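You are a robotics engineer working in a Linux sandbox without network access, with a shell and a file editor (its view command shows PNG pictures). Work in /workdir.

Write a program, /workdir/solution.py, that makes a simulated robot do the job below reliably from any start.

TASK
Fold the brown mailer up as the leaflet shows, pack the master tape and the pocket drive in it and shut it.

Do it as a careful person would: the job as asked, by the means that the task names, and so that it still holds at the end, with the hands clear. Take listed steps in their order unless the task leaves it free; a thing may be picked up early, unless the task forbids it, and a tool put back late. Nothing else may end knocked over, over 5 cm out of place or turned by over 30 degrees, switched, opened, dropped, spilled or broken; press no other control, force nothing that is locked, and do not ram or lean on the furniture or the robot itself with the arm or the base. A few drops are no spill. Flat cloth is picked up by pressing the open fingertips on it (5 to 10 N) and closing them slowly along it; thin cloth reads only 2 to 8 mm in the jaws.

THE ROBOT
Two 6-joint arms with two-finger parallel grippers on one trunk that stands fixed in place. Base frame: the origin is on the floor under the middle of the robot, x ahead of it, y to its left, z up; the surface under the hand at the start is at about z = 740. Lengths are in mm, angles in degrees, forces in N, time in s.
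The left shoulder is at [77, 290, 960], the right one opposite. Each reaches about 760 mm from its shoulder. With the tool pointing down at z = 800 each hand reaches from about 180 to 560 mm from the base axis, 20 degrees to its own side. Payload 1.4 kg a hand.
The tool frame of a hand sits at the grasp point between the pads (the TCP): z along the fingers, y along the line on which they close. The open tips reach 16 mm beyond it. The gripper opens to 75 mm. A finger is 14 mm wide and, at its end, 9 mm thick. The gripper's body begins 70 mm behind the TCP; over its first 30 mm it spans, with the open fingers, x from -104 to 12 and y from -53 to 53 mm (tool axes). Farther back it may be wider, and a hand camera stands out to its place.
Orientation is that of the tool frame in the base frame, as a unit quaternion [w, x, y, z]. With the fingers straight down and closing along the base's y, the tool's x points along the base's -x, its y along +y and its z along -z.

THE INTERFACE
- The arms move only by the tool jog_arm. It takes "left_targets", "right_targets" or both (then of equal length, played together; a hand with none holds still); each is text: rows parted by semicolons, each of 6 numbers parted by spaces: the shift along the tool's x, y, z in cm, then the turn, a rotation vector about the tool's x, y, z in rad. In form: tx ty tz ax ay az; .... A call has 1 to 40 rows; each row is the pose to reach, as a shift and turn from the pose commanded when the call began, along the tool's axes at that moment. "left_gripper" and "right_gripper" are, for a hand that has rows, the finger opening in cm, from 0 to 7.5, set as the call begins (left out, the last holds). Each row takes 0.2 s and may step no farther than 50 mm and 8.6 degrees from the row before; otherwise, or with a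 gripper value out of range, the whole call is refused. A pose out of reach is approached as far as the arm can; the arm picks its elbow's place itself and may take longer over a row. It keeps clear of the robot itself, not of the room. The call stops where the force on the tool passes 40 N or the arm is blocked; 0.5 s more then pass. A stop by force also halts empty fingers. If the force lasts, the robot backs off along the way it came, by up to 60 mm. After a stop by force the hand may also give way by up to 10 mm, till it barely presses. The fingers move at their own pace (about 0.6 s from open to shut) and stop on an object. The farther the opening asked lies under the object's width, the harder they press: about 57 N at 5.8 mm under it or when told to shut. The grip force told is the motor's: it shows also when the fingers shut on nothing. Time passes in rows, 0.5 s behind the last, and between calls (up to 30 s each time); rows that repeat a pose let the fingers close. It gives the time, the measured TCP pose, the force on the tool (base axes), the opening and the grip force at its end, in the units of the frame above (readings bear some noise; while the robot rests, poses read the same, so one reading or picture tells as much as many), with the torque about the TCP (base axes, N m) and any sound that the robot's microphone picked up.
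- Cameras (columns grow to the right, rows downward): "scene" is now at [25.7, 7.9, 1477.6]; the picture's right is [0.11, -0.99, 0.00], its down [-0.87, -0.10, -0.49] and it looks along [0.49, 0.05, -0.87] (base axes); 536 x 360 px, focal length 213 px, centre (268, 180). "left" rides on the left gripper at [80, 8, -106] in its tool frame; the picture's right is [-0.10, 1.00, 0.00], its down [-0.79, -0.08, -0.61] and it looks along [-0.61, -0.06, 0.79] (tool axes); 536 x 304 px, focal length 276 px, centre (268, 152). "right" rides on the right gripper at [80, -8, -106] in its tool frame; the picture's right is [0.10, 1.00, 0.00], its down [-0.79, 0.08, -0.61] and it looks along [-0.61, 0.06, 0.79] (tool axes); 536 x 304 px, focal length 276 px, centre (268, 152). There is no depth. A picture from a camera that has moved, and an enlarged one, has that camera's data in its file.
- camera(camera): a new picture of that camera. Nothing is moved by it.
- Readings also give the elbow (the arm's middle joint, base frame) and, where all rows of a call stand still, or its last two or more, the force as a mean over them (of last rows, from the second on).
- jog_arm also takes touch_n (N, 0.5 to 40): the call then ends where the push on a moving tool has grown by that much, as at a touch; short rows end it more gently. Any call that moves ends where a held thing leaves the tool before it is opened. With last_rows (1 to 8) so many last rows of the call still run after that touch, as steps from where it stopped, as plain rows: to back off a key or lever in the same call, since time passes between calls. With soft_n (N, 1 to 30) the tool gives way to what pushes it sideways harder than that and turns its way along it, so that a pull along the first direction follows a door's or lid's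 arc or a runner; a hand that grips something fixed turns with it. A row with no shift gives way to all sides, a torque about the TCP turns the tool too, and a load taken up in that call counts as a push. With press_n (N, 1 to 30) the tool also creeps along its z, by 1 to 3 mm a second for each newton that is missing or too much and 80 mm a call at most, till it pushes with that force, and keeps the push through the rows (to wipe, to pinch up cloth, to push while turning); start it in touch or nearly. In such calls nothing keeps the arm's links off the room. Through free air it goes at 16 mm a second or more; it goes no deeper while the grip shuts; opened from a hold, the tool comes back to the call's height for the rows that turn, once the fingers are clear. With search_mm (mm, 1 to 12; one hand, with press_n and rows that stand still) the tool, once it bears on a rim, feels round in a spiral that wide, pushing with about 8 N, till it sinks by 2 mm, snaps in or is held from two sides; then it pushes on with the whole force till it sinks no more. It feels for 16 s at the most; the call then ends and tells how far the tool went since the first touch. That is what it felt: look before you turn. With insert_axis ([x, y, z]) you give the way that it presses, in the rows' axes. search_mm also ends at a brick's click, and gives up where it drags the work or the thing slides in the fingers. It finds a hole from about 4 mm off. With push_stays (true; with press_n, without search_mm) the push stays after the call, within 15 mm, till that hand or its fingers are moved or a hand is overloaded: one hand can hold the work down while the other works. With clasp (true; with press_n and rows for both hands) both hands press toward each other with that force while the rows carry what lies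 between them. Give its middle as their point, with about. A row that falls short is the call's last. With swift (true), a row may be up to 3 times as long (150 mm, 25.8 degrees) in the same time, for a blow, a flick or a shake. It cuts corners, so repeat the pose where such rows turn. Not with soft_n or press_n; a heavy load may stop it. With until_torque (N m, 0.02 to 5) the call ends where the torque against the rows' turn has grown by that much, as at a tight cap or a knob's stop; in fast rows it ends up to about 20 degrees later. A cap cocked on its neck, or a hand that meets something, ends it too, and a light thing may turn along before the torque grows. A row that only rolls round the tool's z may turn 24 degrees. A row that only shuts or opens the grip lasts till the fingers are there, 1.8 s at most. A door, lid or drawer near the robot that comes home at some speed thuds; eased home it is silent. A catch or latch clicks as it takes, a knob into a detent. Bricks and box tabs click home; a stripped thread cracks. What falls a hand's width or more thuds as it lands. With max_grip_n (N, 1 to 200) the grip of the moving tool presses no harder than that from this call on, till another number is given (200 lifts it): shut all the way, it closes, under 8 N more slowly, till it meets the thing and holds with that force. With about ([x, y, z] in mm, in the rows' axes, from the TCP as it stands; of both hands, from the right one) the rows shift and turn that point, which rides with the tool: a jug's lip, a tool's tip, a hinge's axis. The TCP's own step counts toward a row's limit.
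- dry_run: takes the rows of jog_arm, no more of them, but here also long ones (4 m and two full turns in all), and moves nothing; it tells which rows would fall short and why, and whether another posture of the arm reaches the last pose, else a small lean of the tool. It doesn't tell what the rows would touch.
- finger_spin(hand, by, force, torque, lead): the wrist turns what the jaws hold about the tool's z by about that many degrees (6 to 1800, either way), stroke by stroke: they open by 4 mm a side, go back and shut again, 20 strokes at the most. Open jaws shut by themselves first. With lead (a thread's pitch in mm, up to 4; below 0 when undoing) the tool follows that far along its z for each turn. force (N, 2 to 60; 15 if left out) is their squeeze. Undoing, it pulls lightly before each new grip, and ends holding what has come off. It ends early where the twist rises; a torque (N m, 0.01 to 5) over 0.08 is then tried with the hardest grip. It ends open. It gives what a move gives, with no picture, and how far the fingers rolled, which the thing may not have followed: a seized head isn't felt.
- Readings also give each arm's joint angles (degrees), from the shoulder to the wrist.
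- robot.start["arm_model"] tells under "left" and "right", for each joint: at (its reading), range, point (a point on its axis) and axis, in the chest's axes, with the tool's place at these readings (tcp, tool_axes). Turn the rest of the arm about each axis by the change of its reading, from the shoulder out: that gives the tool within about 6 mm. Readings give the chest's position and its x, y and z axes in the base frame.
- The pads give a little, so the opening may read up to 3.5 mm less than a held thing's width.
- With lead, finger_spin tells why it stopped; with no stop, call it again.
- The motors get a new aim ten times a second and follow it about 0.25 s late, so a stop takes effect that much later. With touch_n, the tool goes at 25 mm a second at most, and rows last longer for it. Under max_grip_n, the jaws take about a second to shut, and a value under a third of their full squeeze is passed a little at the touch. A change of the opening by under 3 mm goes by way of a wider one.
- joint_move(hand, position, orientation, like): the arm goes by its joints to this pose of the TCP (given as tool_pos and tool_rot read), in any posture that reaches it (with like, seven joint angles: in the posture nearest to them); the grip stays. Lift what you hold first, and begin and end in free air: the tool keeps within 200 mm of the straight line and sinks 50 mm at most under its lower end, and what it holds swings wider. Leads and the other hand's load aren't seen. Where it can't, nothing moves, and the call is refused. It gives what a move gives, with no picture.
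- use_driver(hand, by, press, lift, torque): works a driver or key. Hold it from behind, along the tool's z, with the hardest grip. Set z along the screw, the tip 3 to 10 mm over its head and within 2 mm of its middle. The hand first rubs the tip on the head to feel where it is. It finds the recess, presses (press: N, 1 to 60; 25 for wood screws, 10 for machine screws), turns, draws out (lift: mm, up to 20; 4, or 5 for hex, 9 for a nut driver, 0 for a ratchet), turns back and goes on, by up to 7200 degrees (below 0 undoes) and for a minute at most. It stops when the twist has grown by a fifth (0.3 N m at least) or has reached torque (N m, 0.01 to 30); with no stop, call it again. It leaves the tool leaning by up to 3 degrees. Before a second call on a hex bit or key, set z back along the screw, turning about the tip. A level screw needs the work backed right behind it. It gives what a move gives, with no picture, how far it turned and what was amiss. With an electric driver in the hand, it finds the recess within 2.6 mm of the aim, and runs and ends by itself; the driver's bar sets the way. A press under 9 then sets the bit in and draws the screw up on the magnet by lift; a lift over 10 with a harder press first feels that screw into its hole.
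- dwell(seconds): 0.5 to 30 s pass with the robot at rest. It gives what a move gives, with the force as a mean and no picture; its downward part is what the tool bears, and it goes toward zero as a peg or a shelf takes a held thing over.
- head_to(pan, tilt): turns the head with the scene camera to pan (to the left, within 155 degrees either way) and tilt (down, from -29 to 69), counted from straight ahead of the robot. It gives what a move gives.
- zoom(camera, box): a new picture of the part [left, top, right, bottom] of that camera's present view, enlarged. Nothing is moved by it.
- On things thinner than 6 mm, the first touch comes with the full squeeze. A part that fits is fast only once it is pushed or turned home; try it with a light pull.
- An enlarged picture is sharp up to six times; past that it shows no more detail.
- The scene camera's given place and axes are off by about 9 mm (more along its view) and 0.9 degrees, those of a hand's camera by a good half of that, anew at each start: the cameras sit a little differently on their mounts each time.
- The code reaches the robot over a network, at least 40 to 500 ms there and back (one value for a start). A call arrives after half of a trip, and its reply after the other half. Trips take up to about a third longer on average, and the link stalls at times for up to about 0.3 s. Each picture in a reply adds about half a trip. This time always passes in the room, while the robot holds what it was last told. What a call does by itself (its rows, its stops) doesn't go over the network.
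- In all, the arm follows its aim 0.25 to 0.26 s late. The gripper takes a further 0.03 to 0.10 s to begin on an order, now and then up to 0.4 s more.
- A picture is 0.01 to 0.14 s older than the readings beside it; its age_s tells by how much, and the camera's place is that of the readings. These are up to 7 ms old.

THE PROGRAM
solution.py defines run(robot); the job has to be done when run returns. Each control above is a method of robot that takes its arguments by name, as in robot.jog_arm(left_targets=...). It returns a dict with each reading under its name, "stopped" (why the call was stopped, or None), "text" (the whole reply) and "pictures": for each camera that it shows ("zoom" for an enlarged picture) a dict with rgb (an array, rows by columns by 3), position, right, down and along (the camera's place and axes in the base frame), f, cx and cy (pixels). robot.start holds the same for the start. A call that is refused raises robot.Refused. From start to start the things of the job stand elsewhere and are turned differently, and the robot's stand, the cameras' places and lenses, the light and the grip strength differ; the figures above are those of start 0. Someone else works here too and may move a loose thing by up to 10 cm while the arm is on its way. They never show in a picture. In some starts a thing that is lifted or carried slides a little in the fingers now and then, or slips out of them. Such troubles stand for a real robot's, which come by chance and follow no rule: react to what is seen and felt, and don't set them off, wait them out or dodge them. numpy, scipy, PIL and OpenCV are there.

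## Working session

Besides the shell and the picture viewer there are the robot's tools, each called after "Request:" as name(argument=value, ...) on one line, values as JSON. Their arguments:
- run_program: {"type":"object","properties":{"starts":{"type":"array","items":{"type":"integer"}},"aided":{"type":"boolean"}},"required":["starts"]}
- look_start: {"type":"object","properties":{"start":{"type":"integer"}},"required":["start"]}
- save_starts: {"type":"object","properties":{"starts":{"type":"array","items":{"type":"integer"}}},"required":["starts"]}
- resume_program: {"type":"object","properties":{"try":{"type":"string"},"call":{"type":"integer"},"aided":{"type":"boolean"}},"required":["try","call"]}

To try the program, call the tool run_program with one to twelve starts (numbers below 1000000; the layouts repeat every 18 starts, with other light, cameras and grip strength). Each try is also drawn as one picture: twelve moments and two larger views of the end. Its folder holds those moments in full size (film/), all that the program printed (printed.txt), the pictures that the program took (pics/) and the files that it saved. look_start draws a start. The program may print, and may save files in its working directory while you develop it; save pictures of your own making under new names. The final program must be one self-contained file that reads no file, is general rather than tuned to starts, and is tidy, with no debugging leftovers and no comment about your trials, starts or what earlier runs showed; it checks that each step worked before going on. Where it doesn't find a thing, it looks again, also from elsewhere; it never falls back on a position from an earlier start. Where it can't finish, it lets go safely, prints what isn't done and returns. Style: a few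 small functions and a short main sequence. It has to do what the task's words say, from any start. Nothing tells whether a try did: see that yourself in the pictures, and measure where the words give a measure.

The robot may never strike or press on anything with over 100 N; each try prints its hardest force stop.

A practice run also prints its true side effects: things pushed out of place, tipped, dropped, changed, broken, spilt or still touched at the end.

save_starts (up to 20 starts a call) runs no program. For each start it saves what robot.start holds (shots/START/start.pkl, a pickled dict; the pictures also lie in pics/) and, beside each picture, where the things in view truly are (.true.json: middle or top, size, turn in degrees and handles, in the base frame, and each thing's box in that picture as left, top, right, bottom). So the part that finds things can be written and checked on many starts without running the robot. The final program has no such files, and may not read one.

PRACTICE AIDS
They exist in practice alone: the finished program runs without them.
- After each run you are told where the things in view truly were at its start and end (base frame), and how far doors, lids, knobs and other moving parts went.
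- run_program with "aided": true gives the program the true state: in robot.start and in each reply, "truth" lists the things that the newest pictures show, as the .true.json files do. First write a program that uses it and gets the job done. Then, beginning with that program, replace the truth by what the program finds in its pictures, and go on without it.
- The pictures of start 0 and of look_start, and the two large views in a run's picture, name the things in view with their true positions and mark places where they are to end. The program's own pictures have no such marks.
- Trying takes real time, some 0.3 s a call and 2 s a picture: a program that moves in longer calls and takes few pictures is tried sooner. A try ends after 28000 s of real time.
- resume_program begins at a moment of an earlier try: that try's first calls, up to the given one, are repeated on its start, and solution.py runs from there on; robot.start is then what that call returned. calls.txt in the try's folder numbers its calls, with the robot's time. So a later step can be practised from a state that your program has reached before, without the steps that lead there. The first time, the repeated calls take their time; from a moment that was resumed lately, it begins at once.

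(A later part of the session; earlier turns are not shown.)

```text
truly, parts that move: brown mailer right outer wall turns from 90 (shut) to 0 (open) degrees: -0 at the start, -0.1 to 90.4 on the way, 89.6 at the end; brown mailer right back ear turns from 90 (shut) to 0 (open) degrees: -0 at the start, -0 to 136.2 on the way, 89.5 at the end; brown mailer right wall top turns from 90 (shut) to 0 (open) degrees: -0 at the start, -0.2 to 94.4 on the way, 78.9 at the end; brown mailer left front ear turns from 90 (shut) to 0 (open) degrees: -0 at the start, -18.3 to 168.3 on the way, 89.5 at the end; brown mailer right inner wall turns from 90 (shut) to 0 (open) degrees: -0 at the start, -0 to 111.9 on the way, 100.3 at the end; brown mailer back wall turns from 90 (shut) to 0 (open) degrees: -0.1 at the start, -0.1 to 91.4 on the way, 91 at the end; brown mailer left inner wall turns from 90 (shut) to 0 (open) degrees: -0 at the start, -0 to 111.6 on the way, 101 at the end; brown mailer right front ear turns from 90 (shut) to 0 (open) degrees: 0 at the start, -18.3 to 166.4 on the way, 89.5 at the end

start 203: the program ran to its end; ended at 1313 s after 519 calls; force stops 0; side effects: none; picture: runs/060_start203/film.png
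truly, at the start (base frame, mm): brown mailer middle [426.0, 34.0, 741.0], turned -124.0 degrees; master tape middle [277.0, -155.0, 750.0], turned 156.0 degrees; brown mailer inside top [429.0, 31.0, 743.0], turned -124.0 degrees; pocket drive middle [412.0, -221.0, 748.0], turned 120.0 degrees; green synth lead middle [328.0, 512.0, 743.0]; green plug middle [423.0, 491.0, 746.0], turned -90.0 degrees; green plug middle [423.0, 533.0, 746.0], turned -90.0 degrees; red plug middle [423.0, 580.0, 746.0], turned -90.0 degrees; red synth lead middle [328.0, 601.0, 743.0]; red plug middle [423.0, 622.0, 746.0], turned -90.0 degrees; brown mailer right inner wall middle [324.0, -115.0, 741.0], turned to -0.0 degrees (shut 90.0, open 0.0); brown mailer right wall top middle [343.0, -88.0, 742.0], turned to -0.0 degrees (shut 90.0, open 0.0); white plug middle [424.0, 669.0, 746.0], turned -90.0 degrees; brown mailer right outer wall middle [362.0, -60.0, 742.0], turned to 0.0 degrees (shut 90.0, open 0.0); brown mailer right back ear middle [435.0, -96.0, 741.0], turned to 0.0 degrees (shut 90.0, open 0.0); brown mailer right front ear middle [302.0, -5.0, 741.0], turned to -0.0 degrees (shut 90.0, open 0.0)
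truly, at the end (base frame, mm): brown mailer middle [364.0, 91.0, 741.0], turned -89.0 degrees; master tape middle [384.0, 97.0, 751.0], turned -89.0 degrees; brown mailer inside top [368.0, 91.0, 743.0], turned -89.0 degrees; pocket drive middle [393.0, 94.0, 768.0], turned -88.0 degrees; brown mailer left lid wing middle [402.0, 160.0, 853.0], turned to 101.1 degrees (shut 90.0, open 0.0); brown mailer left wall top middle [362.0, 171.0, 803.0], turned to 80.7 degrees (shut 90.0, open 0.0); brown mailer left front ear middle [333.0, 170.0, 771.0], turned to 89.4 degrees (shut 90.0, open 0.0); brown mailer tuck flap middle [403.0, 92.0, 912.0], turned to 69.1 degrees (shut 90.0, open 0.0); brown mailer left outer wall middle [362.0, 174.0, 772.0], turned to 89.6 degrees (shut 90.0, open 0.0); brown mailer left inner wall middle [362.0, 167.0, 774.0], turned to 98.5 degrees (shut 90.0, open 0.0); brown mailer left back ear middle [395.0, 172.0, 773.0], turned to 89.6 degrees (shut 90.0, open 0.0); brown mailer lid middle [426.0, 93.0, 852.0], turned to 5.6 degrees (shut 90.0, open 0.0); brown mailer front wall middle [313.0, 90.0, 772.0], turned to 89.5 degrees (shut 90.0, open 0.0); brown mailer back wall middle [420.0, 92.0, 772.0], turned to 82.3 degrees (shut 90.0, open 0.0); brown mailer right lid wing middle [406.0, 25.0, 853.0], turned to 101.7 degrees (shut 90.0, open 0.0); brown mailer right wall top middle [366.0, 11.0, 803.0], turned to 78.7 degrees (shut 90.0, open 0.0)
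truly, parts that move: brown mailer right inner wall turns from 90 (shut) to 0 (open) degrees: -0 at the start, -0.1 to 112.4 on the way, 100.5 at the end; brown mailer right wall top turns from 90 (shut) to 0 (open) degrees: -0 at the start, -0.4 to 92.8 on the way, 78.7 at the end; brown mailer right outer wall turns from 90 (shut) to 0 (open) degrees: 0 at the start, -0.1 to 90.8 on the way, 89.6 at the end; brown mailer right back ear turns from 90 (shut) to 0 (open) degrees: 0 at the start, -0.9 to 146 on the way, 89.4 at the end; brown mailer right front ear turns from 90 (shut) to 0 (open) degrees: -0 at the start, -18.7 to 169.4 on the way, 89.5 at the end; brown mailer left front ear turns from 90 (shut) to 0 (open) degrees: -0 at the start, -18.7 to 169.8 on the way, 89.4 at the end; brown mailer front wall turns from 90 (shut) to 0 (open) degrees: -0 at the start, -0 to 144.9 on the way, 89.5 at the end; brown mailer left wall top turns from 90 (shut) to 0 (open) degrees: 0 at the start, 0 to 96.3 on the way, 80.7 at the end

start 204: the program ran to its end; ended at 1178 s after 547 calls; force stops 0; side effects: none; picture: runs/060_start204/film.png
truly, at the start (base frame, mm): brown mailer middle [357.0, 153.0, 741.0], turned -126.0 degrees; master tape middle [305.0, -124.0, 748.0], turned -37.0 degrees; brown mailer inside top [360.0, 150.0, 743.0], turned -126.0 degrees; pocket drive middle [491.0, -264.0, 748.0], turned -94.0 degrees; brown mailer right inner wall middle [250.0, 7.0, 741.0], turned to -0.0 degrees (shut 90.0, open 0.0); brown mailer front wall middle [291.0, 201.0, 741.0], turned to 0.0 degrees (shut 90.0, open 0.0); brown mailer right back ear middle [361.0, 22.0, 741.0], turned to 0.0 degrees (shut 90.0, open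 0.0); brown mailer right wall top middle [269.0, 34.0, 741.0], turned to -0.0 degrees (shut 90.0, open 0.0); brown mailer right front ear middle [231.0, 118.0, 741.0], turned to -0.0 degrees (shut 90.0, open 0.0); brown mailer right lid wing middle [432.0, -20.0, 741.0], turned to 0.0 degrees (shut 90.0, open 0.0); brown mailer right outer wall middle [289.0, 61.0, 741.0], turned to -0.0 degrees (shut 90.0, open 0.0); brown mailer left front ear middle [353.0, 283.0, 741.0], turned to -0.0 degrees (shut 90.0, open 0.0); brown mailer back wall middle [423.0, 104.0, 741.0], turned to -0.0 degrees (shut 90.0, open 0.0); brown mailer left outer wall middle [425.0, 245.0, 741.0], turned to -0.0 degrees (shut 90.0, open 0.0); brown mailer left wall top middle [445.0, 272.0, 741.0], turned to -0.0 degrees (shut 90.0, open 0.0); brown mailer left back ear middle [483.0, 187.0, 741.0], turned to 0.0 degrees (shut 90.0, open 0.0)
truly, at the end (base frame, mm): brown mailer middle [321.0, 16.0, 741.0], turned -108.0 degrees; master tape middle [338.0, 24.0, 767.0], turned 75.0 degrees; brown mailer inside top [325.0, 15.0, 743.0], turned -108.0 degrees; pocket drive middle [333.0, 22.0, 751.0], turned -103.0 degrees; brown mailer left lid wing middle [364.0, 73.0, 843.0], turned to 101.7 degrees (shut 90.0, open 0.0); brown mailer left wall top middle [346.0, 92.0, 803.0], turned to 81.2 degrees (shut 90.0, open 0.0); brown mailer right lid wing middle [323.0, -55.0, 843.0], turned to 101.4 degrees (shut 90.0, open 0.0); brown mailer left front ear middle [319.0, 101.0, 770.0], turned to 89.5 degrees (shut 90.0, open 0.0); brown mailer left outer wall middle [347.0, 96.0, 772.0], turned to 89.6 degrees (shut 90.0, open 0.0); brown mailer right wall top middle [297.0, -60.0, 803.0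], turned to 80.7 degrees (shut 90.0, open 0.0); brown mailer left inner wall middle [345.0, 89.0, 774.0], turned to 98.0 degrees (shut 90.0, open 0.0); brown mailer tuck flap middle [324.0, 15.0, 902.0], turned to 60.4 degrees (shut 90.0, open 0.0); brown mailer right back ear middle [328.0, -70.0, 773.0], turned to 89.4 degrees (shut 90.0, open 0.0); brown mailer left back ear middle [377.0, 82.0, 773.0], turned to 89.4 degrees (shut 90.0, open 0.0); brown mailer right outer wall middle [296.0, -63.0, 772.0], turned to 89.6 degrees (shut 90.0, open 0.0); brown mailer right inner wall middle [298.0, -57.0, 774.0], turned to 98.5 degrees (shut 90.0, open 0.0)
truly, parts that move: brown mailer right inner wall turns from 90 (shut) to 0 (open) degrees: -0 at the start, -0.1 to 111.7 on the way, 98.5 at the end; brown mailer front wall turns from 90 (shut) to 0 (open) degrees: 0 at the start, 0 to 145.2 on the way, 90.4 at the end; brown mailer right back ear turns from 90 (shut) to 0 (open) degrees: 0 at the start, -0.6 to 147 on the way, 89.4 at the end; brown mailer right wall top turns from 90 (shut) to 0 (open) degrees: -0 at the start, -0.4 to 97.5 on the way, 80.7 at the end; brown mailer right front ear turns from 90 (shut) to 0 (open) degrees: -0 at the start, -19.3 to 170.1 on the way, 89.5 at the end; brown mailer right lid wing turns from 90 (shut) to 0 (open) degrees: 0 at the start, -0.4 to 172 on the way, 101.4 at the end; brown mailer right outer wall turns from 90 (shut) to 0 (open) degrees: -0 at the start, -0.1 to 90.4 on the way, 89.6 at the end; brown mailer left front ear turns from 90 (shut) to 0 (open) degrees: -0 at the start, -19.3 to 169.8 on the way, 89.5 at the end

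start 206: the program ran to its end; ended at 1329 s after 559 calls; force stops 0; side effects: none; picture: runs/060_start206/film.png
truly, at the start (base frame, mm): brown mailer middle [328.0, -68.0, 741.0], turned -126.0 degrees; master tape middle [487.0, -168.0, 751.0], turned -102.0 degrees; brown mailer inside top [331.0, -70.0, 743.0], turned -126.0 degrees; pocket drive middle [380.0, -296.0, 750.0], turned 22.0 degrees; brown mailer front wall middle [261.0, -20.0, 741.0], turned to 0.0 degrees (shut 90.0, open 0.0); brown mailer left front ear middle [322.0, 63.0, 741.0], turned to -0.0 degrees (shut 90.0, open 0.0); brown mailer left outer wall middle [394.0, 25.0, 741.0], turned to 0.0 degrees (shut 90.0, open 0.0); brown mailer right front ear middle [203.0, -104.0, 741.0], turned to -0.0 degrees (shut 90.0, open 0.0); brown mailer left wall top middle [414.0, 53.0, 741.0], turned to 0.0 degrees (shut 90.0, open 0.0); brown mailer left inner wall middle [433.0, 79.0, 741.0], turned to 0.0 degrees (shut 90.0, open 0.0); brown mailer right inner wall middle [223.0, -215.0, 741.0], turned to -0.0 degrees (shut 90.0, open 0.0); brown mailer right outer wall middle [262.0, -160.0, 741.0], turned to -0.0 degrees (shut 90.0, open 0.0); brown mailer right back ear middle [334.0, -198.0, 741.0], turned to -0.0 degrees (shut 90.0, open 0.0); brown mailer back wall middle [395.0, -115.0, 741.0], turned to -0.0 degrees (shut 90.0, open 0.0); brown mailer left back ear middle [453.0, -31.0, 741.0], turned to 0.0 degrees (shut 90.0, open 0.0); brown mailer right wall top middle [242.0, -188.0, 741.0], turned to -0.0 degrees (shut 90.0, open 0.0)
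truly, at the end (base frame, mm): brown mailer middle [455.0, 4.0, 741.0], turned -98.0 degrees; master tape middle [449.0, 14.0, 751.0], turned -96.0 degrees; brown mailer inside top [459.0, 4.0, 743.0], turned -98.0 degrees; pocket drive middle [450.0, 11.0, 768.0], turned 84.0 degrees; green plug middle [373.0, 391.0, 746.0], turned -90.0 degrees; green synth lead middle [278.0, 412.0, 743.0]; green plug middle [373.0, 433.0, 746.0], turned -90.0 degrees; brown mailer right lid wing middle [465.0, -65.0, 847.0], turned to 101.0 degrees (shut 90.0, open 0.0); brown mailer right wall top middle [444.0, -75.0, 803.0], turned to 79.3 degrees (shut 90.0, open 0.0); brown mailer right front ear middle [412.0, -70.0, 773.0], turned to 89.8 degrees (shut 90.0, open 0.0); brown mailer left front ear middle [434.0, 88.0, 773.0], turned to 89.8 degrees (shut 90.0, open 0.0); brown mailer left wall top middle [466.0, 84.0, 803.0], turned to 81.1 degrees (shut 90.0, open 0.0); brown mailer right outer wall middle [444.0, -78.0, 772.0], turned to 89.6 degrees (shut 90.0, open 0.0); brown mailer left lid wing middle [484.0, 69.0, 847.0], turned to 101.0 degrees (shut 90.0, open 0.0); red plug middle [373.0, 480.0, 746.0], turned -90.0 degrees; brown mailer right inner wall middle [445.0, -71.0, 774.0], turned to 99.9 degrees (shut 90.0, open 0.0)
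truly, parts that move: brown mailer front wall turns from 90 (shut) to 0 (open) degrees: 0 at the start, 0 to 145.1 on the way, 82.1 at the end; brown mailer left front ear turns from 90 (shut) to 0 (open) degrees: -0 at the start, -19 to 169.5 on the way, 89.8 at the end; brown mailer left outer wall turns from 90 (shut) to 0 (open) degrees: 0 at the start, 0 to 90.4 on the way, 89.6 at the end; brown mailer right front ear turns from 90 (shut) to 0 (open) degrees: -0 at the start, -19 to 169.2 on the way, 89.8 at the end; brown mailer left wall top turns from 90 (shut) to 0 (open) degrees: 0 at the start, -0.2 to 96.6 on the way, 81.1 at the end; brown mailer left inner wall turns from 90 (shut) to 0 (open) degrees: 0 at the start, 0 to 112.3 on the way, 98.1 at the end; brown mailer right inner wall turns from 90 (shut) to 0 (open) degrees: -0 at the start, -0.1 to 111.8 on the way, 99.9 at the end; brown mailer right outer wall turns from 90 (shut) to 0 (open) degrees: -0 at the start, -0.1 to 90.5 on the way, 89.6 at the end

start 208: the program ran to its end; ended at 792 s after 393 calls; force stops 0; side effects: none; picture: runs/060_start208/film.png
truly, at the start (base frame, mm): brown mailer middle [430.0, 68.0, 742.0], turned -70.0 degrees; master tape middle [344.0, -147.0, 748.0], turned 101.0 degrees; brown mailer inside top [434.0, 69.0, 743.0], turned -70.0 degrees; pocket drive middle [567.0, -172.0, 748.0], turned -165.0 degrees; brown mailer right front ear middle [389.0, -56.0, 742.0], turned to -0.0 degrees (shut 90.0, open 0.0); brown mailer right inner wall middle [491.0, -102.0, 742.0], turned to -0.0 degrees (shut 90.0, open 0.0); brown mailer right wall top middle [480.0, -71.0, 742.0], turned to -0.0 degrees (shut 90.0, open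 0.0); brown mailer left front ear middle [320.0, 137.0, 742.0], turned to -0.0 degrees (shut 90.0, open 0.0); brown mailer right outer wall middle [469.0, -40.0, 742.0], turned to -0.0 degrees (shut 90.0, open 0.0); brown mailer front wall middle [353.0, 40.0, 742.0], turned to -0.0 degrees (shut 90.0, open 0.0); brown mailer left outer wall middle [392.0, 175.0, 742.0], turned to -0.0 degrees (shut 90.0, open 0.0); brown mailer left wall top middle [380.0, 207.0, 742.0], turned to -0.0 degrees (shut 90.0, open 0.0); brown mailer left inner wall middle [369.0, 238.0, 742.0], turned to -0.0 degrees (shut 90.0, open 0.0); brown mailer right back ear middle [541.0, -2.0, 742.0], turned to -0.0 degrees (shut 90.0, open 0.0); brown mailer left back ear middle [472.0, 191.0, 742.0], turned to -0.0 degrees (shut 90.0, open 0.0); brown mailer back wall middle [508.0, 95.0, 742.0], turned to -0.0 degrees (shut 90.0, open 0.0)
truly, at the end (base frame, mm): brown mailer middle [399.0, 22.0, 741.0], turned -90.0 degrees; brown mailer inside top [403.0, 22.0, 743.0], turned -90.0 degrees; brown mailer left wall top middle [398.0, 102.0, 803.0], turned to 80.5 degrees (shut 90.0, open 0.0); brown mailer left front ear middle [369.0, 102.0, 771.0], turned to 89.7 degrees (shut 90.0, open 0.0); brown mailer left outer wall middle [398.0, 105.0, 772.0], turned to 89.6 degrees (shut 90.0, open 0.0); brown mailer left inner wall middle [398.0, 98.0, 774.0], turned to 98.8 degrees (shut 90.0, open 0.0); brown mailer left lid wing middle [400.0, 89.0, 778.0], turned to 101.2 degrees (shut 90.0, open 0.0); brown mailer left back ear middle [427.0, 102.0, 770.0], turned to 89.5 degrees (shut 90.0, open 0.0); brown mailer right wall top middle [399.0, -59.0, 803.0], turned to 80.4 degrees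 (shut 90.0, open 0.0); green synth lead middle [378.0, 462.0, 743.0]; brown mailer right outer wall middle [399.0, -62.0, 772.0], turned to 89.6 degrees (shut 90.0, open 0.0); brown mailer right inner wall middle [399.0, -55.0, 774.0], turned to 98.8 degrees (shut 90.0, open 0.0); brown mailer right lid wing middle [400.0, -47.0, 778.0], turned to 98.9 degrees (shut 90.0, open 0.0); brown mailer right back ear middle [427.0, -58.0, 770.0], turned to 89.5 degrees (shut 90.0, open 0.0); green plug middle [473.0, 441.0, 746.0], turned -90.0 degrees; brown mailer lid middle [399.0, 22.0, 800.0], turned to 91.6 degrees (shut 90.0, open 0.0)
truly, parts that move: brown mailer right front ear turns from 90 (shut) to 0 (open) degrees: -0 at the start, -19.4 to 169.8 on the way, 89.7 at the end; brown mailer right inner wall turns from 90 (shut) to 0 (open) degrees: -0 at the start, -0 to 112.6 on the way, 98.8 at the end; brown mailer right wall top turns from 90 (shut) to 0 (open) degrees: -0 at the start, -0.3 to 97.4 on the way, 80.4 at the end; brown mailer left front ear turns from 90 (shut) to 0 (open) degrees: -0 at the start, -19.4 to 169.8 on the way, 89.7 at the end; brown mailer right outer wall turns from 90 (shut) to 0 (open) degrees: -0 at the start, -0.1 to 90.4 on the way, 89.6 at the end; brown mailer front wall turns from 90 (shut) to 0 (open) degrees: -0 at the start, -0 to 145.3 on the way, 89.4 at the end; brown mailer left outer wall turns from 90 (shut) to 0 (open) degrees: -0 at the start, -0 to 90.4 on the way, 89.6 at the end; brown mailer left wall top turns from 90 (shut) to 0 (open) degrees: -0 at the start, -0 to 97.2 on the way, 80.5 at the end

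start 210: the program ran to its end; ended at 815 s after 394 calls; force stops 0; side effects: none; picture: runs/060_start210/film.png
truly, at the start (base frame, mm): brown mailer middle [378.0, 2.0, 741.0], turned -80.0 degrees; master tape middle [363.0, -278.0, 748.0], turned -73.0 degrees; brown mailer inside top [382.0, 3.0, 743.0], turned -80.0 degrees; pocket drive middle [552.0, -222.0, 748.0], turned 9.0 degrees; brown mailer left front ear middle [280.0, 89.0, 741.0], turned to -0.0 degrees (shut 90.0, open 0.0); brown mailer right inner wall middle [410.0, -176.0, 741.0], turned to -0.0 degrees (shut 90.0, open 0.0); brown mailer front wall middle [298.0, -12.0, 741.0], turned to 0.0 degrees (shut 90.0, open 0.0); brown mailer right front ear middle [317.0, -113.0, 741.0], turned to -0.0 degrees (shut 90.0, open 0.0); brown mailer left outer wall middle [358.0, 114.0, 741.0], turned to -0.0 degrees (shut 90.0, open 0.0); brown mailer right wall top middle [404.0, -143.0, 741.0], turned to -0.0 degrees (shut 90.0, open 0.0); brown mailer left wall top middle [352.0, 148.0, 741.0], turned to -0.0 degrees (shut 90.0, open 0.0); brown mailer left inner wall middle [346.0, 180.0, 741.0], turned to -0.0 degrees (shut 90.0, open 0.0); brown mailer right outer wall middle [398.0, -110.0, 741.0], turned to -0.0 degrees (shut 90.0, open 0.0); brown mailer left back ear middle [439.0, 117.0, 741.0], turned to 0.0 degrees (shut 90.0, open 0.0); brown mailer back wall middle [459.0, 17.0, 741.0], turned to -0.0 degrees (shut 90.0, open 0.0); brown mailer right back ear middle [475.0, -84.0, 741.0], turned to 0.0 degrees (shut 90.0, open 0.0)
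truly, at the end (base frame, mm): brown mailer middle [393.0, 24.0, 741.0], turned -91.0 degrees; brown mailer left wall top middle [394.0, 104.0, 803.0], turned to 80.8 degrees (shut 90.0, open 0.0); green synth lead middle [378.0, 412.0, 743.0]; brown mailer left front ear middle [365.0, 104.0, 771.0], turned to 89.7 degrees (shut 90.0, open 0.0); brown mailer left outer wall middle [394.0, 107.0, 772.0], turned to 89.6 degrees (shut 90.0, open 0.0); brown mailer left inner wall middle [394.0, 100.0, 774.0], turned to 98.5 degrees (shut 90.0, open 0.0); brown mailer left lid wing middle [396.0, 92.0, 778.0], turned to 100.6 degrees (shut 90.0, open 0.0); brown mailer right wall top middle [392.0, -56.0, 803.0], turned to 81.4 degrees (shut 90.0, open 0.0); brown mailer left back ear middle [423.0, 104.0, 770.0], turned to 89.5 degrees (shut 90.0, open 0.0); brown mailer right front ear middle [363.0, -56.0, 771.0], turned to 89.7 degrees (shut 90.0, open 0.0); green plug middle [473.0, 391.0, 746.0], turned -90.0 degrees; brown mailer right outer wall middle [392.0, -60.0, 772.0], turned to 89.6 degrees (shut 90.0, open 0.0); brown mailer right inner wall middle [392.0, -53.0, 774.0], turned to 97.9 degrees (shut 90.0, open 0.0); brown mailer right lid wing middle [394.0, -44.0, 778.0], turned to 101.0 degrees (shut 90.0, open 0.0); brown mailer right back ear middle [421.0, -57.0, 770.0], turned to 89.5 degrees (shut 90.0, open 0.0); green plug middle [473.0, 433.0, 746.0], turned -90.0 degrees
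truly, parts that move: brown mailer left front ear turns from 90 (shut) to 0 (open) degrees: -0 at the start, -21 to 169.7 on the way, 89.7 at the end; brown mailer right inner wall turns from 90 (shut) to 0 (open) degrees: -0 at the start, -0.1 to 111.1 on the way, 97.9 at the end; brown mailer front wall turns from 90 (shut) to 0 (open) degrees: 0 at the start, 0 to 145.9 on the way, 89.3 at the end; brown mailer right front ear turns from 90 (shut) to 0 (open) degrees: -0 at the start, -21 to 170.4 on the way, 89.7 at the end; brown mailer left outer wall turns from 90 (shut) to 0 (open) degrees: -0 at the start, -0.2 to 90.4 on the way, 89.6 at the end; brown mailer right wall top turns from 90 (shut) to 0 (open) degrees: -0 at the start, -0.4 to 97.9 on the way, 81.4 at the end; brown mailer left wall top turns from 90 (shut) to 0 (open) degrees: -0 at the start, -0 to 97.7 on the way, 80.8 at the end; brown mailer left inner wall turns from 90 (shut) to 0 (open) degrees: -0 at the start, -0 to 111.9 on the way, 98.5 at the end

start 211: the program ran to its end; ended at 1348 s after 596 calls; force stops 0; side effects: none; picture: runs/060_start211/film.png
truly, at the start (base frame, mm): brown mailer middle [320.0, -25.0, 741.0], turned -101.0 degrees; master tape middle [331.0, -332.0, 748.0], turned -162.0 degrees; brown mailer inside top [324.0, -26.0, 743.0], turned -101.0 degrees; pocket drive middle [508.0, -202.0, 750.0], turned 137.0 degrees; brown mailer front wall middle [240.0, -10.0, 741.0], turned to 0.0 degrees (shut 90.0, open 0.0); brown mailer left front ear middle [260.0, 91.0, 741.0], turned to -0.0 degrees (shut 90.0, open 0.0); brown mailer left outer wall middle [341.0, 87.0, 741.0], turned to -0.0 degrees (shut 90.0, open 0.0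); brown mailer left wall top middle [348.0, 120.0, 741.0], turned to 0.0 degrees (shut 90.0, open 0.0); brown mailer left inner wall middle [354.0, 153.0, 741.0], turned to 0.0 degrees (shut 90.0, open 0.0); brown mailer left back ear middle [418.0, 61.0, 741.0], turned to 0.0 degrees (shut 90.0, open 0.0); brown mailer back wall middle [401.0, -40.0, 742.0], turned to 0.0 degrees (shut 90.0, open 0.0); brown mailer right front ear middle [222.0, -110.0, 741.0], turned to -0.0 degrees (shut 90.0, open 0.0); brown mailer right outer wall middle [299.0, -137.0, 741.0], turned to -0.0 degrees (shut 90.0, open 0.0); brown mailer right wall top middle [292.0, -170.0, 741.0], turned to -0.0 degrees (shut 90.0, open 0.0); brown mailer right back ear middle [380.0, -141.0, 742.0], turned to -0.0 degrees (shut 90.0, open 0.0); brown mailer right inner wall middle [286.0, -202.0, 741.0], turned to -0.0 degrees (shut 90.0, open 0.0)
truly, at the end (base frame, mm): brown mailer middle [400.0, 4.0, 741.0], turned -88.0 degrees; brown mailer left wall top middle [397.0, 84.0, 803.0], turned to 77.1 degrees (shut 90.0, open 0.0); brown mailer left front ear middle [369.0, 83.0, 770.0], turned to 89.5 degrees (shut 90.0, open 0.0); brown mailer right wall top middle [403.0, -77.0, 803.0], turned to 77.7 degrees (shut 90.0, open 0.0); brown mailer left outer wall middle [397.0, 87.0, 772.0], turned to 89.7 degrees (shut 90.0, open 0.0); brown mailer left inner wall middle [397.0, 80.0, 774.0], turned to 102.1 degrees (shut 90.0, open 0.0); brown mailer left lid wing middle [407.0, 72.0, 780.0], turned to 101.0 degrees (shut 90.0, open 0.0); brown mailer left back ear middle [430.0, 85.0, 773.0], turned to 89.4 degrees (shut 90.0, open 0.0); brown mailer right outer wall middle [403.0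, -80.0, 772.0], turned to 89.7 degrees (shut 90.0, open 0.0); green synth lead middle [328.0, 462.0, 743.0]; brown mailer right inner wall middle [403.0, -73.0, 774.0], turned to 101.4 degrees (shut 90.0, open 0.0); green plug middle [423.0, 441.0, 746.0], turned -90.0 degrees; brown mailer right lid wing middle [412.0, -64.0, 780.0], turned to 99.9 degrees (shut 90.0, open 0.0); brown mailer right back ear middle [436.0, -75.0, 773.0], turned to 89.4 degrees (shut 90.0, open 0.0); green plug middle [423.0, 483.0, 746.0], turned -90.0 degrees; brown mailer lid middle [409.0, 4.0, 802.0], turned to 97.3 degrees (shut 90.0, open 0.0)
truly, parts that move: brown mailer front wall turns from 90 (shut) to 0 (open) degrees: 0 at the start, 0 to 144.4 on the way, 91.2 at the end; brown mailer left front ear turns from 90 (shut) to 0 (open) degrees: -0 at the start, -17.3 to 169.1 on the way, 89.5 at the end; brown mailer left outer wall turns from 90 (shut) to 0 (open) degrees: -0 at the start, -0.1 to 90.9 on the way, 89.7 at the end; brown mailer left wall top turns from 90 (shut) to 0 (open) degrees: 0 at the start, 0 to 88.6 on the way, 77.1 at the end; brown mailer left inner wall turns from 90 (shut) to 0 (open) degrees: 0 at the start, 0 to 111.2 on the way, 102.1 at the end; brown mailer left back ear turns from 90 (shut) to 0 (open) degrees: 0 at the start, -1.3 to 130.3 on the way, 89.4 at the end; brown mailer back wall turns from 90 (shut) to 0 (open) degrees: 0 at the start, 0 to 91.8 on the way, 82.7 at the end; brown mailer right front ear turns from 90 (shut) to 0 (open) degrees: -0 at the start, -17.3 to 170.3 on the way, 89.5 at the end

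start 213: the program ran to its end; ended at 1030 s after 501 calls; force stops 0; side effects: mailer on the floor; picture: runs/060_start213/film.png
truly, at the start (base frame, mm): brown mailer middle [367.0, 123.0, 742.0], turned -22.0 degrees; master tape middle [579.0, -128.0, 748.0], turned 136.0 degrees; brown mailer inside top [369.0, 127.0, 743.0], turned -22.0 degrees; pocket drive middle [557.0, 59.0, 751.0], turned -160.0 degrees; brown mailer lid middle [428.0, 274.0, 741.0], turned to -0.0 degrees (shut 90.0, open 0.0); brown mailer left lid wing middle [340.0, 309.0, 741.0], turned to 0.0 degrees (shut 90.0, open 0.0); brown mailer back wall middle [398.0, 199.0, 741.0], turned to 0.0 degrees (shut 90.0, open 0.0); brown mailer left back ear middle [302.0, 236.0, 741.0], turned to 0.0 degrees (shut 90.0, open 0.0); brown mailer tuck flap middle [456.0, 345.0, 741.0], turned to -0.0 degrees (shut 90.0, open 0.0); brown mailer right lid wing middle [515.0, 239.0, 741.0], turned to 0.0 degrees (shut 90.0, open 0.0); brown mailer left outer wall middle [262.0, 165.0, 742.0], turned to -0.0 degrees (shut 90.0, open 0.0); brown mailer right back ear middle [492.0, 160.0, 741.0], turned to 0.0 degrees (shut 90.0, open 0.0); brown mailer left wall top middle [230.0, 178.0, 741.0], turned to -0.0 degrees (shut 90.0, open 0.0); brown mailer left inner wall middle [199.0, 190.0, 741.0], turned to -0.0 degrees (shut 90.0, open 0.0); brown mailer right outer wall middle [473.0, 81.0, 742.0], turned to 0.0 degrees (shut 90.0, open 0.0); mailer leaflet middle [584.0, 437.0, 873.0], turned -44.0 degrees
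truly, at the end (base frame, mm): brown mailer middle [244.0, -305.0, 1.0], turned -159.0 degrees; pocket drive middle [201.0, -277.0, 26.0], turned -158.0 degrees; mailer leaflet middle [584.0, 437.0, 873.0], turned -44.0 degrees; red plug middle [1.0, 527.0, 746.0], turned -45.0 degrees
truly, parts that move: brown mailer lid turns from 90 (shut) to 0 (open) degrees: -0 at the start, -39.3 to 75.9 on the way, -16.3 at the end; brown mailer left lid wing turns from 90 (shut) to 0 (open) degrees: 0 at the start, -25.1 to 172 on the way, 100.8 at the end; brown mailer back wall turns from 90 (shut) to 0 (open) degrees: 0 at the start, -0.5 to 91.4 on the way, 82.1 at the end; brown mailer left back ear turns from 90 (shut) to 0 (open) degrees: 0 at the start, -0.6 to 148.8 on the way, 89.6 at the end; brown mailer tuck flap turns from 90 (shut) to 0 (open) degrees: -0 at the start, -3.7 to 123.6 on the way, 58 at the end; brown mailer right lid wing turns from 90 (shut) to 0 (open) degrees: 0 at the start, -0.6 to 172 on the way, 98.2 at the end; brown mailer left outer wall turns from 90 (shut) to 0 (open) degrees: -0 at the start, -0 to 90.4 on the way, 89.6 at the end; brown mailer right back ear turns from 90 (shut) to 0 (open) degrees: 0 at the start, -0.6 to 145.1 on the way, 89.4 at the end

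start 214: the program ran to its end; ended at 919 s after 439 calls; force stops 0; side effects: none; picture: runs/060_start214/film.png
truly, at the start (base frame, mm): brown mailer middle [254.0, -24.0, 742.0], turned -53.0 degrees; master tape middle [483.0, -112.0, 748.0], turned -152.0 degrees; brown mailer inside top [257.0, -22.0, 743.0], turned -53.0 degrees; pocket drive middle [316.0, -208.0, 750.0], turned 95.0 degrees; brown mailer right inner wall middle [363.0, -168.0, 741.0], turned to 0.0 degrees (shut 90.0, open 0.0); brown mailer left back ear middle [256.0, 106.0, 742.0], turned to 0.0 degrees (shut 90.0, open 0.0); brown mailer back wall middle [319.0, 25.0, 742.0], turned to -0.0 degrees (shut 90.0, open 0.0); brown mailer right wall top middle [343.0, -142.0, 741.0], turned to 0.0 degrees (shut 90.0, open 0.0); brown mailer left outer wall middle [185.0, 67.0, 742.0], turned to -0.0 degrees (shut 90.0, open 0.0); brown mailer right outer wall middle [323.0, -115.0, 742.0], turned to -0.0 degrees (shut 90.0, open 0.0); brown mailer right front ear middle [252.0, -155.0, 742.0], turned to -0.0 degrees (shut 90.0, open 0.0); brown mailer left lid wing middle [326.0, 149.0, 742.0], turned to 0.0 degrees (shut 90.0, open 0.0); brown mailer lid middle [383.0, 74.0, 742.0], turned to 0.0 degrees (shut 90.0, open 0.0); brown mailer front wall middle [189.0, -74.0, 742.0], turned to 0.0 degrees (shut 90.0, open 0.0); brown mailer right back ear middle [380.0, -57.0, 742.0], turned to -0.0 degrees (shut 90.0, open 0.0); brown mailer right lid wing middle [440.0, -1.0, 742.0], turned to -0.0 degrees (shut 90.0, open 0.0)
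truly, at the end (base frame, mm): brown mailer middle [383.0, 17.0, 741.0], turned -90.0 degrees; master tape middle [390.0, 28.0, 751.0], turned -90.0 degrees; brown mailer inside top [387.0, 17.0, 743.0], turned -90.0 degrees; brown mailer left wall top middle [384.0, 98.0, 803.0], turned to 81.3 degrees (shut 90.0, open 0.0); brown mailer left outer wall middle [384.0, 101.0, 772.0], turned to 89.6 degrees (shut 90.0, open 0.0); brown mailer left inner wall middle [384.0, 94.0, 774.0], turned to 97.9 degrees (shut 90.0, open 0.0); brown mailer left lid wing middle [385.0, 86.0, 778.0], turned to 99.1 degrees (shut 90.0, open 0.0); green plug middle [323.0, 441.0, 746.0], turned -90.0 degrees; brown mailer right wall top middle [383.0, -63.0, 803.0], turned to 80.3 degrees (shut 90.0, open 0.0); brown mailer left back ear middle [412.0, 97.0, 770.0], turned to 89.5 degrees (shut 90.0, open 0.0); brown mailer right outer wall middle [383.0, -66.0, 772.0], turned to 89.6 degrees (shut 90.0, open 0.0); brown mailer right inner wall middle [383.0, -59.0, 774.0], turned to 98.9 degrees (shut 90.0, open 0.0); brown mailer right lid wing middle [384.0, -52.0, 778.0], turned to 97.0 degrees (shut 90.0, open 0.0); green plug middle [323.0, 483.0, 746.0], turned -90.0 degrees; green synth lead middle [228.0, 462.0, 743.0]; brown mailer right back ear middle [411.0, -63.0, 770.0], turned to 89.5 degrees (shut 90.0, open 0.0)
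truly, parts that move: brown mailer right inner wall turns from 90 (shut) to 0 (open) degrees: 0 at the start, -0.1 to 111.8 on the way, 98.9 at the end; brown mailer left back ear turns from 90 (shut) to 0 (open) degrees: 0 at the start, -0.8 to 147 on the way, 89.5 at the end; brown mailer back wall turns from 90 (shut) to 0 (open) degrees: -0 at the start, -0.4 to 91.4 on the way, 91 at the end; brown mailer right wall top turns from 90 (shut) to 0 (open) degrees: 0 at the start, -0.4 to 97 on the way, 80.3 at the end; brown mailer left outer wall turns from 90 (shut) to 0 (open) degrees: -0 at the start, -0 to 90.4 on the way, 89.6 at the end; brown mailer right outer wall turns from 90 (shut) to 0 (open) degrees: -0 at the start, -0.1 to 90.5 on the way, 89.6 at the end; brown mailer right front ear turns from 90 (shut) to 0 (open) degrees: -0 at the start, -19.3 to 169.2 on the way, 89.7 at the end; brown mailer left lid wing turns from 90 (shut) to 0 (open) degrees: 0 at the start, -26.8 to 169.2 on the way, 99.1 at the end

start 215: the program ran to its end; ended at 1269 s after 531 calls; force stops 0; side effects: none; picture: runs/060_start215/film.png
truly, at the start (base frame, mm): brown mailer middle [397.0, 154.0, 741.0], turned -116.0 degrees; master tape middle [545.0, -265.0, 748.0], turned -12.0 degrees; brown mailer inside top [400.0, 152.0, 743.0], turned -116.0 degrees; pocket drive middle [508.0, -141.0, 748.0], turned -53.0 degrees; brown mailer right front ear middle [279.0, 98.0, 741.0], turned to -0.0 degrees (shut 90.0, open 0.0); brown mailer right outer wall middle [346.0, 52.0, 741.0], turned to -0.0 degrees (shut 90.0, open 0.0); brown mailer front wall middle [324.0, 190.0, 741.0], turned to 0.0 degrees (shut 90.0, open 0.0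); brown mailer right wall top middle [331.0, 22.0, 741.0], turned to -0.0 degrees (shut 90.0, open 0.0); brown mailer right inner wall middle [317.0, -8.0, 741.0], turned to -0.0 degrees (shut 90.0, open 0.0); brown mailer right back ear middle [424.0, 27.0, 741.0], turned to 0.0 degrees (shut 90.0, open 0.0); brown mailer back wall middle [470.0, 118.0, 741.0], turned to -0.0 degrees (shut 90.0, open 0.0); brown mailer left front ear middle [370.0, 282.0, 741.0], turned to -0.0 degrees (shut 90.0, open 0.0); brown mailer left outer wall middle [447.0, 256.0, 741.0], turned to -0.0 degrees (shut 90.0, open 0.0); brown mailer right lid wing middle [501.0, -2.0, 741.0], turned to 0.0 degrees (shut 90.0, open 0.0); brown mailer left back ear middle [514.0, 210.0, 741.0], turned to 0.0 degrees (shut 90.0, open 0.0); brown mailer lid middle [542.0, 82.0, 741.0], turned to -0.0 degrees (shut 90.0, open 0.0)
truly, at the end (base frame, mm): brown mailer middle [338.0, 15.0, 741.0], turned -103.0 degrees; master tape middle [350.0, 22.0, 751.0], turned 83.0 degrees; brown mailer inside top [341.0, 14.0, 743.0], turned -103.0 degrees; pocket drive middle [367.0, 25.0, 768.0], turned 77.0 degrees; brown mailer right lid wing middle [372.0, -63.0, 856.0], turned to 101.7 degrees (shut 90.0, open 0.0); brown mailer left wall top middle [356.0, 93.0, 803.0], turned to 78.7 degrees (shut 90.0, open 0.0); brown mailer left lid wing middle [403.0, 70.0, 856.0], turned to 99.7 degrees (shut 90.0, open 0.0); brown mailer left front ear middle [328.0, 99.0, 770.0], turned to 89.5 degrees (shut 90.0, open 0.0); brown mailer right wall top middle [319.0, -63.0, 803.0], turned to 78.5 degrees (shut 90.0, open 0.0); brown mailer left outer wall middle [356.0, 96.0, 772.0], turned to 89.6 degrees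 (shut 90.0, open 0.0); brown mailer left inner wall middle [355.0, 89.0, 774.0], turned to 100.5 degrees (shut 90.0, open 0.0); brown mailer right back ear middle [352.0, -71.0, 773.0], turned to 89.4 degrees (shut 90.0, open 0.0); brown mailer right outer wall middle [319.0, -67.0, 772.0], turned to 89.6 degrees (shut 90.0, open 0.0); brown mailer left back ear middle [388.0, 85.0, 773.0], turned to 89.6 degrees (shut 90.0, open 0.0); brown mailer right inner wall middle [320.0, -60.0, 774.0], turned to 100.7 degrees (shut 90.0, open 0.0); brown mailer right front ear middle [292.0, -57.0, 770.0], turned to 89.5 degrees (shut 90.0, open 0.0)
truly, parts that move: brown mailer right front ear turns from 90 (shut) to 0 (open) degrees: -0 at the start, -13.1 to 169.9 on the way, 89.5 at the end; brown mailer right outer wall turns from 90 (shut) to 0 (open) degrees: -0 at the start, -0.1 to 90.7 on the way, 89.6 at the end; brown mailer front wall turns from 90 (shut) to 0 (open) degrees: 0 at the start, 0 to 142.8 on the way, 90.7 at the end; brown mailer right wall top turns from 90 (shut) to 0 (open) degrees: -0 at the start, -0.3 to 92.6 on the way, 78.5 at the end; brown mailer right inner wall turns from 90 (shut) to 0 (open) degrees: -0 at the start, -0.1 to 111.9 on the way, 100.7 at the end; brown mailer right back ear turns from 90 (shut) to 0 (open) degrees: 0 at the start, 0 to 144.3 on the way, 89.4 at the end; brown mailer back wall turns from 90 (shut) to 0 (open) degrees: -0 at the start, -0 to 91.4 on the way, 82.2 at the end; brown mailer left front ear turns from 90 (shut) to 0 (open) degrees: -0 at the start, -13.1 to 168.9 on the way, 89.5 at the end
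```

```bash
cd /workdir; cp dev/final058.py solution.py; for d in runs/060_start*; do echo == $d $(grep -E '^(FAILED|GAVE|DONE)' $d/log.txt | cut -c1-50 | sed 's/#[0-9].*//') "carries $(grep -c ^carried $d/log.txt)"; done
```

```text
== runs/060_start199 FAILED test DONE carries 3
== runs/060_start200 DONE carries 1
== runs/060_start201 DONE carries 10
== runs/060_start203 FAILED test GAVE UP Failed the lid does not stay shut carries 3
== runs/060_start204 FAILED test GAVE UP Failed the lid does not stay shut carries 5
== runs/060_start206 FAILED test FAILED the fingers missed the front wall FAILED the fingers missed the front wall FAILED the fingers missed the front wall FAILED the fingers missed the front wall FAILED could not set the mailer straight GAVE UP Failed the lid does not stay shut carries 4
== runs/060_start208 DONE carries 2
== runs/060_start210 DONE carries 1
== runs/060_start211 FAILED test FAILED the fingers missed the front wall FAILED the fingers missed the front wall DONE carries 7
== runs/060_start213 FAILED test GAVE UP Failed the mailer is not to be made out carries 6
== runs/060_start214 DONE carries 4
== runs/060_start215 FAILED test GAVE UP Failed the lid does not stay shut carries 4
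```

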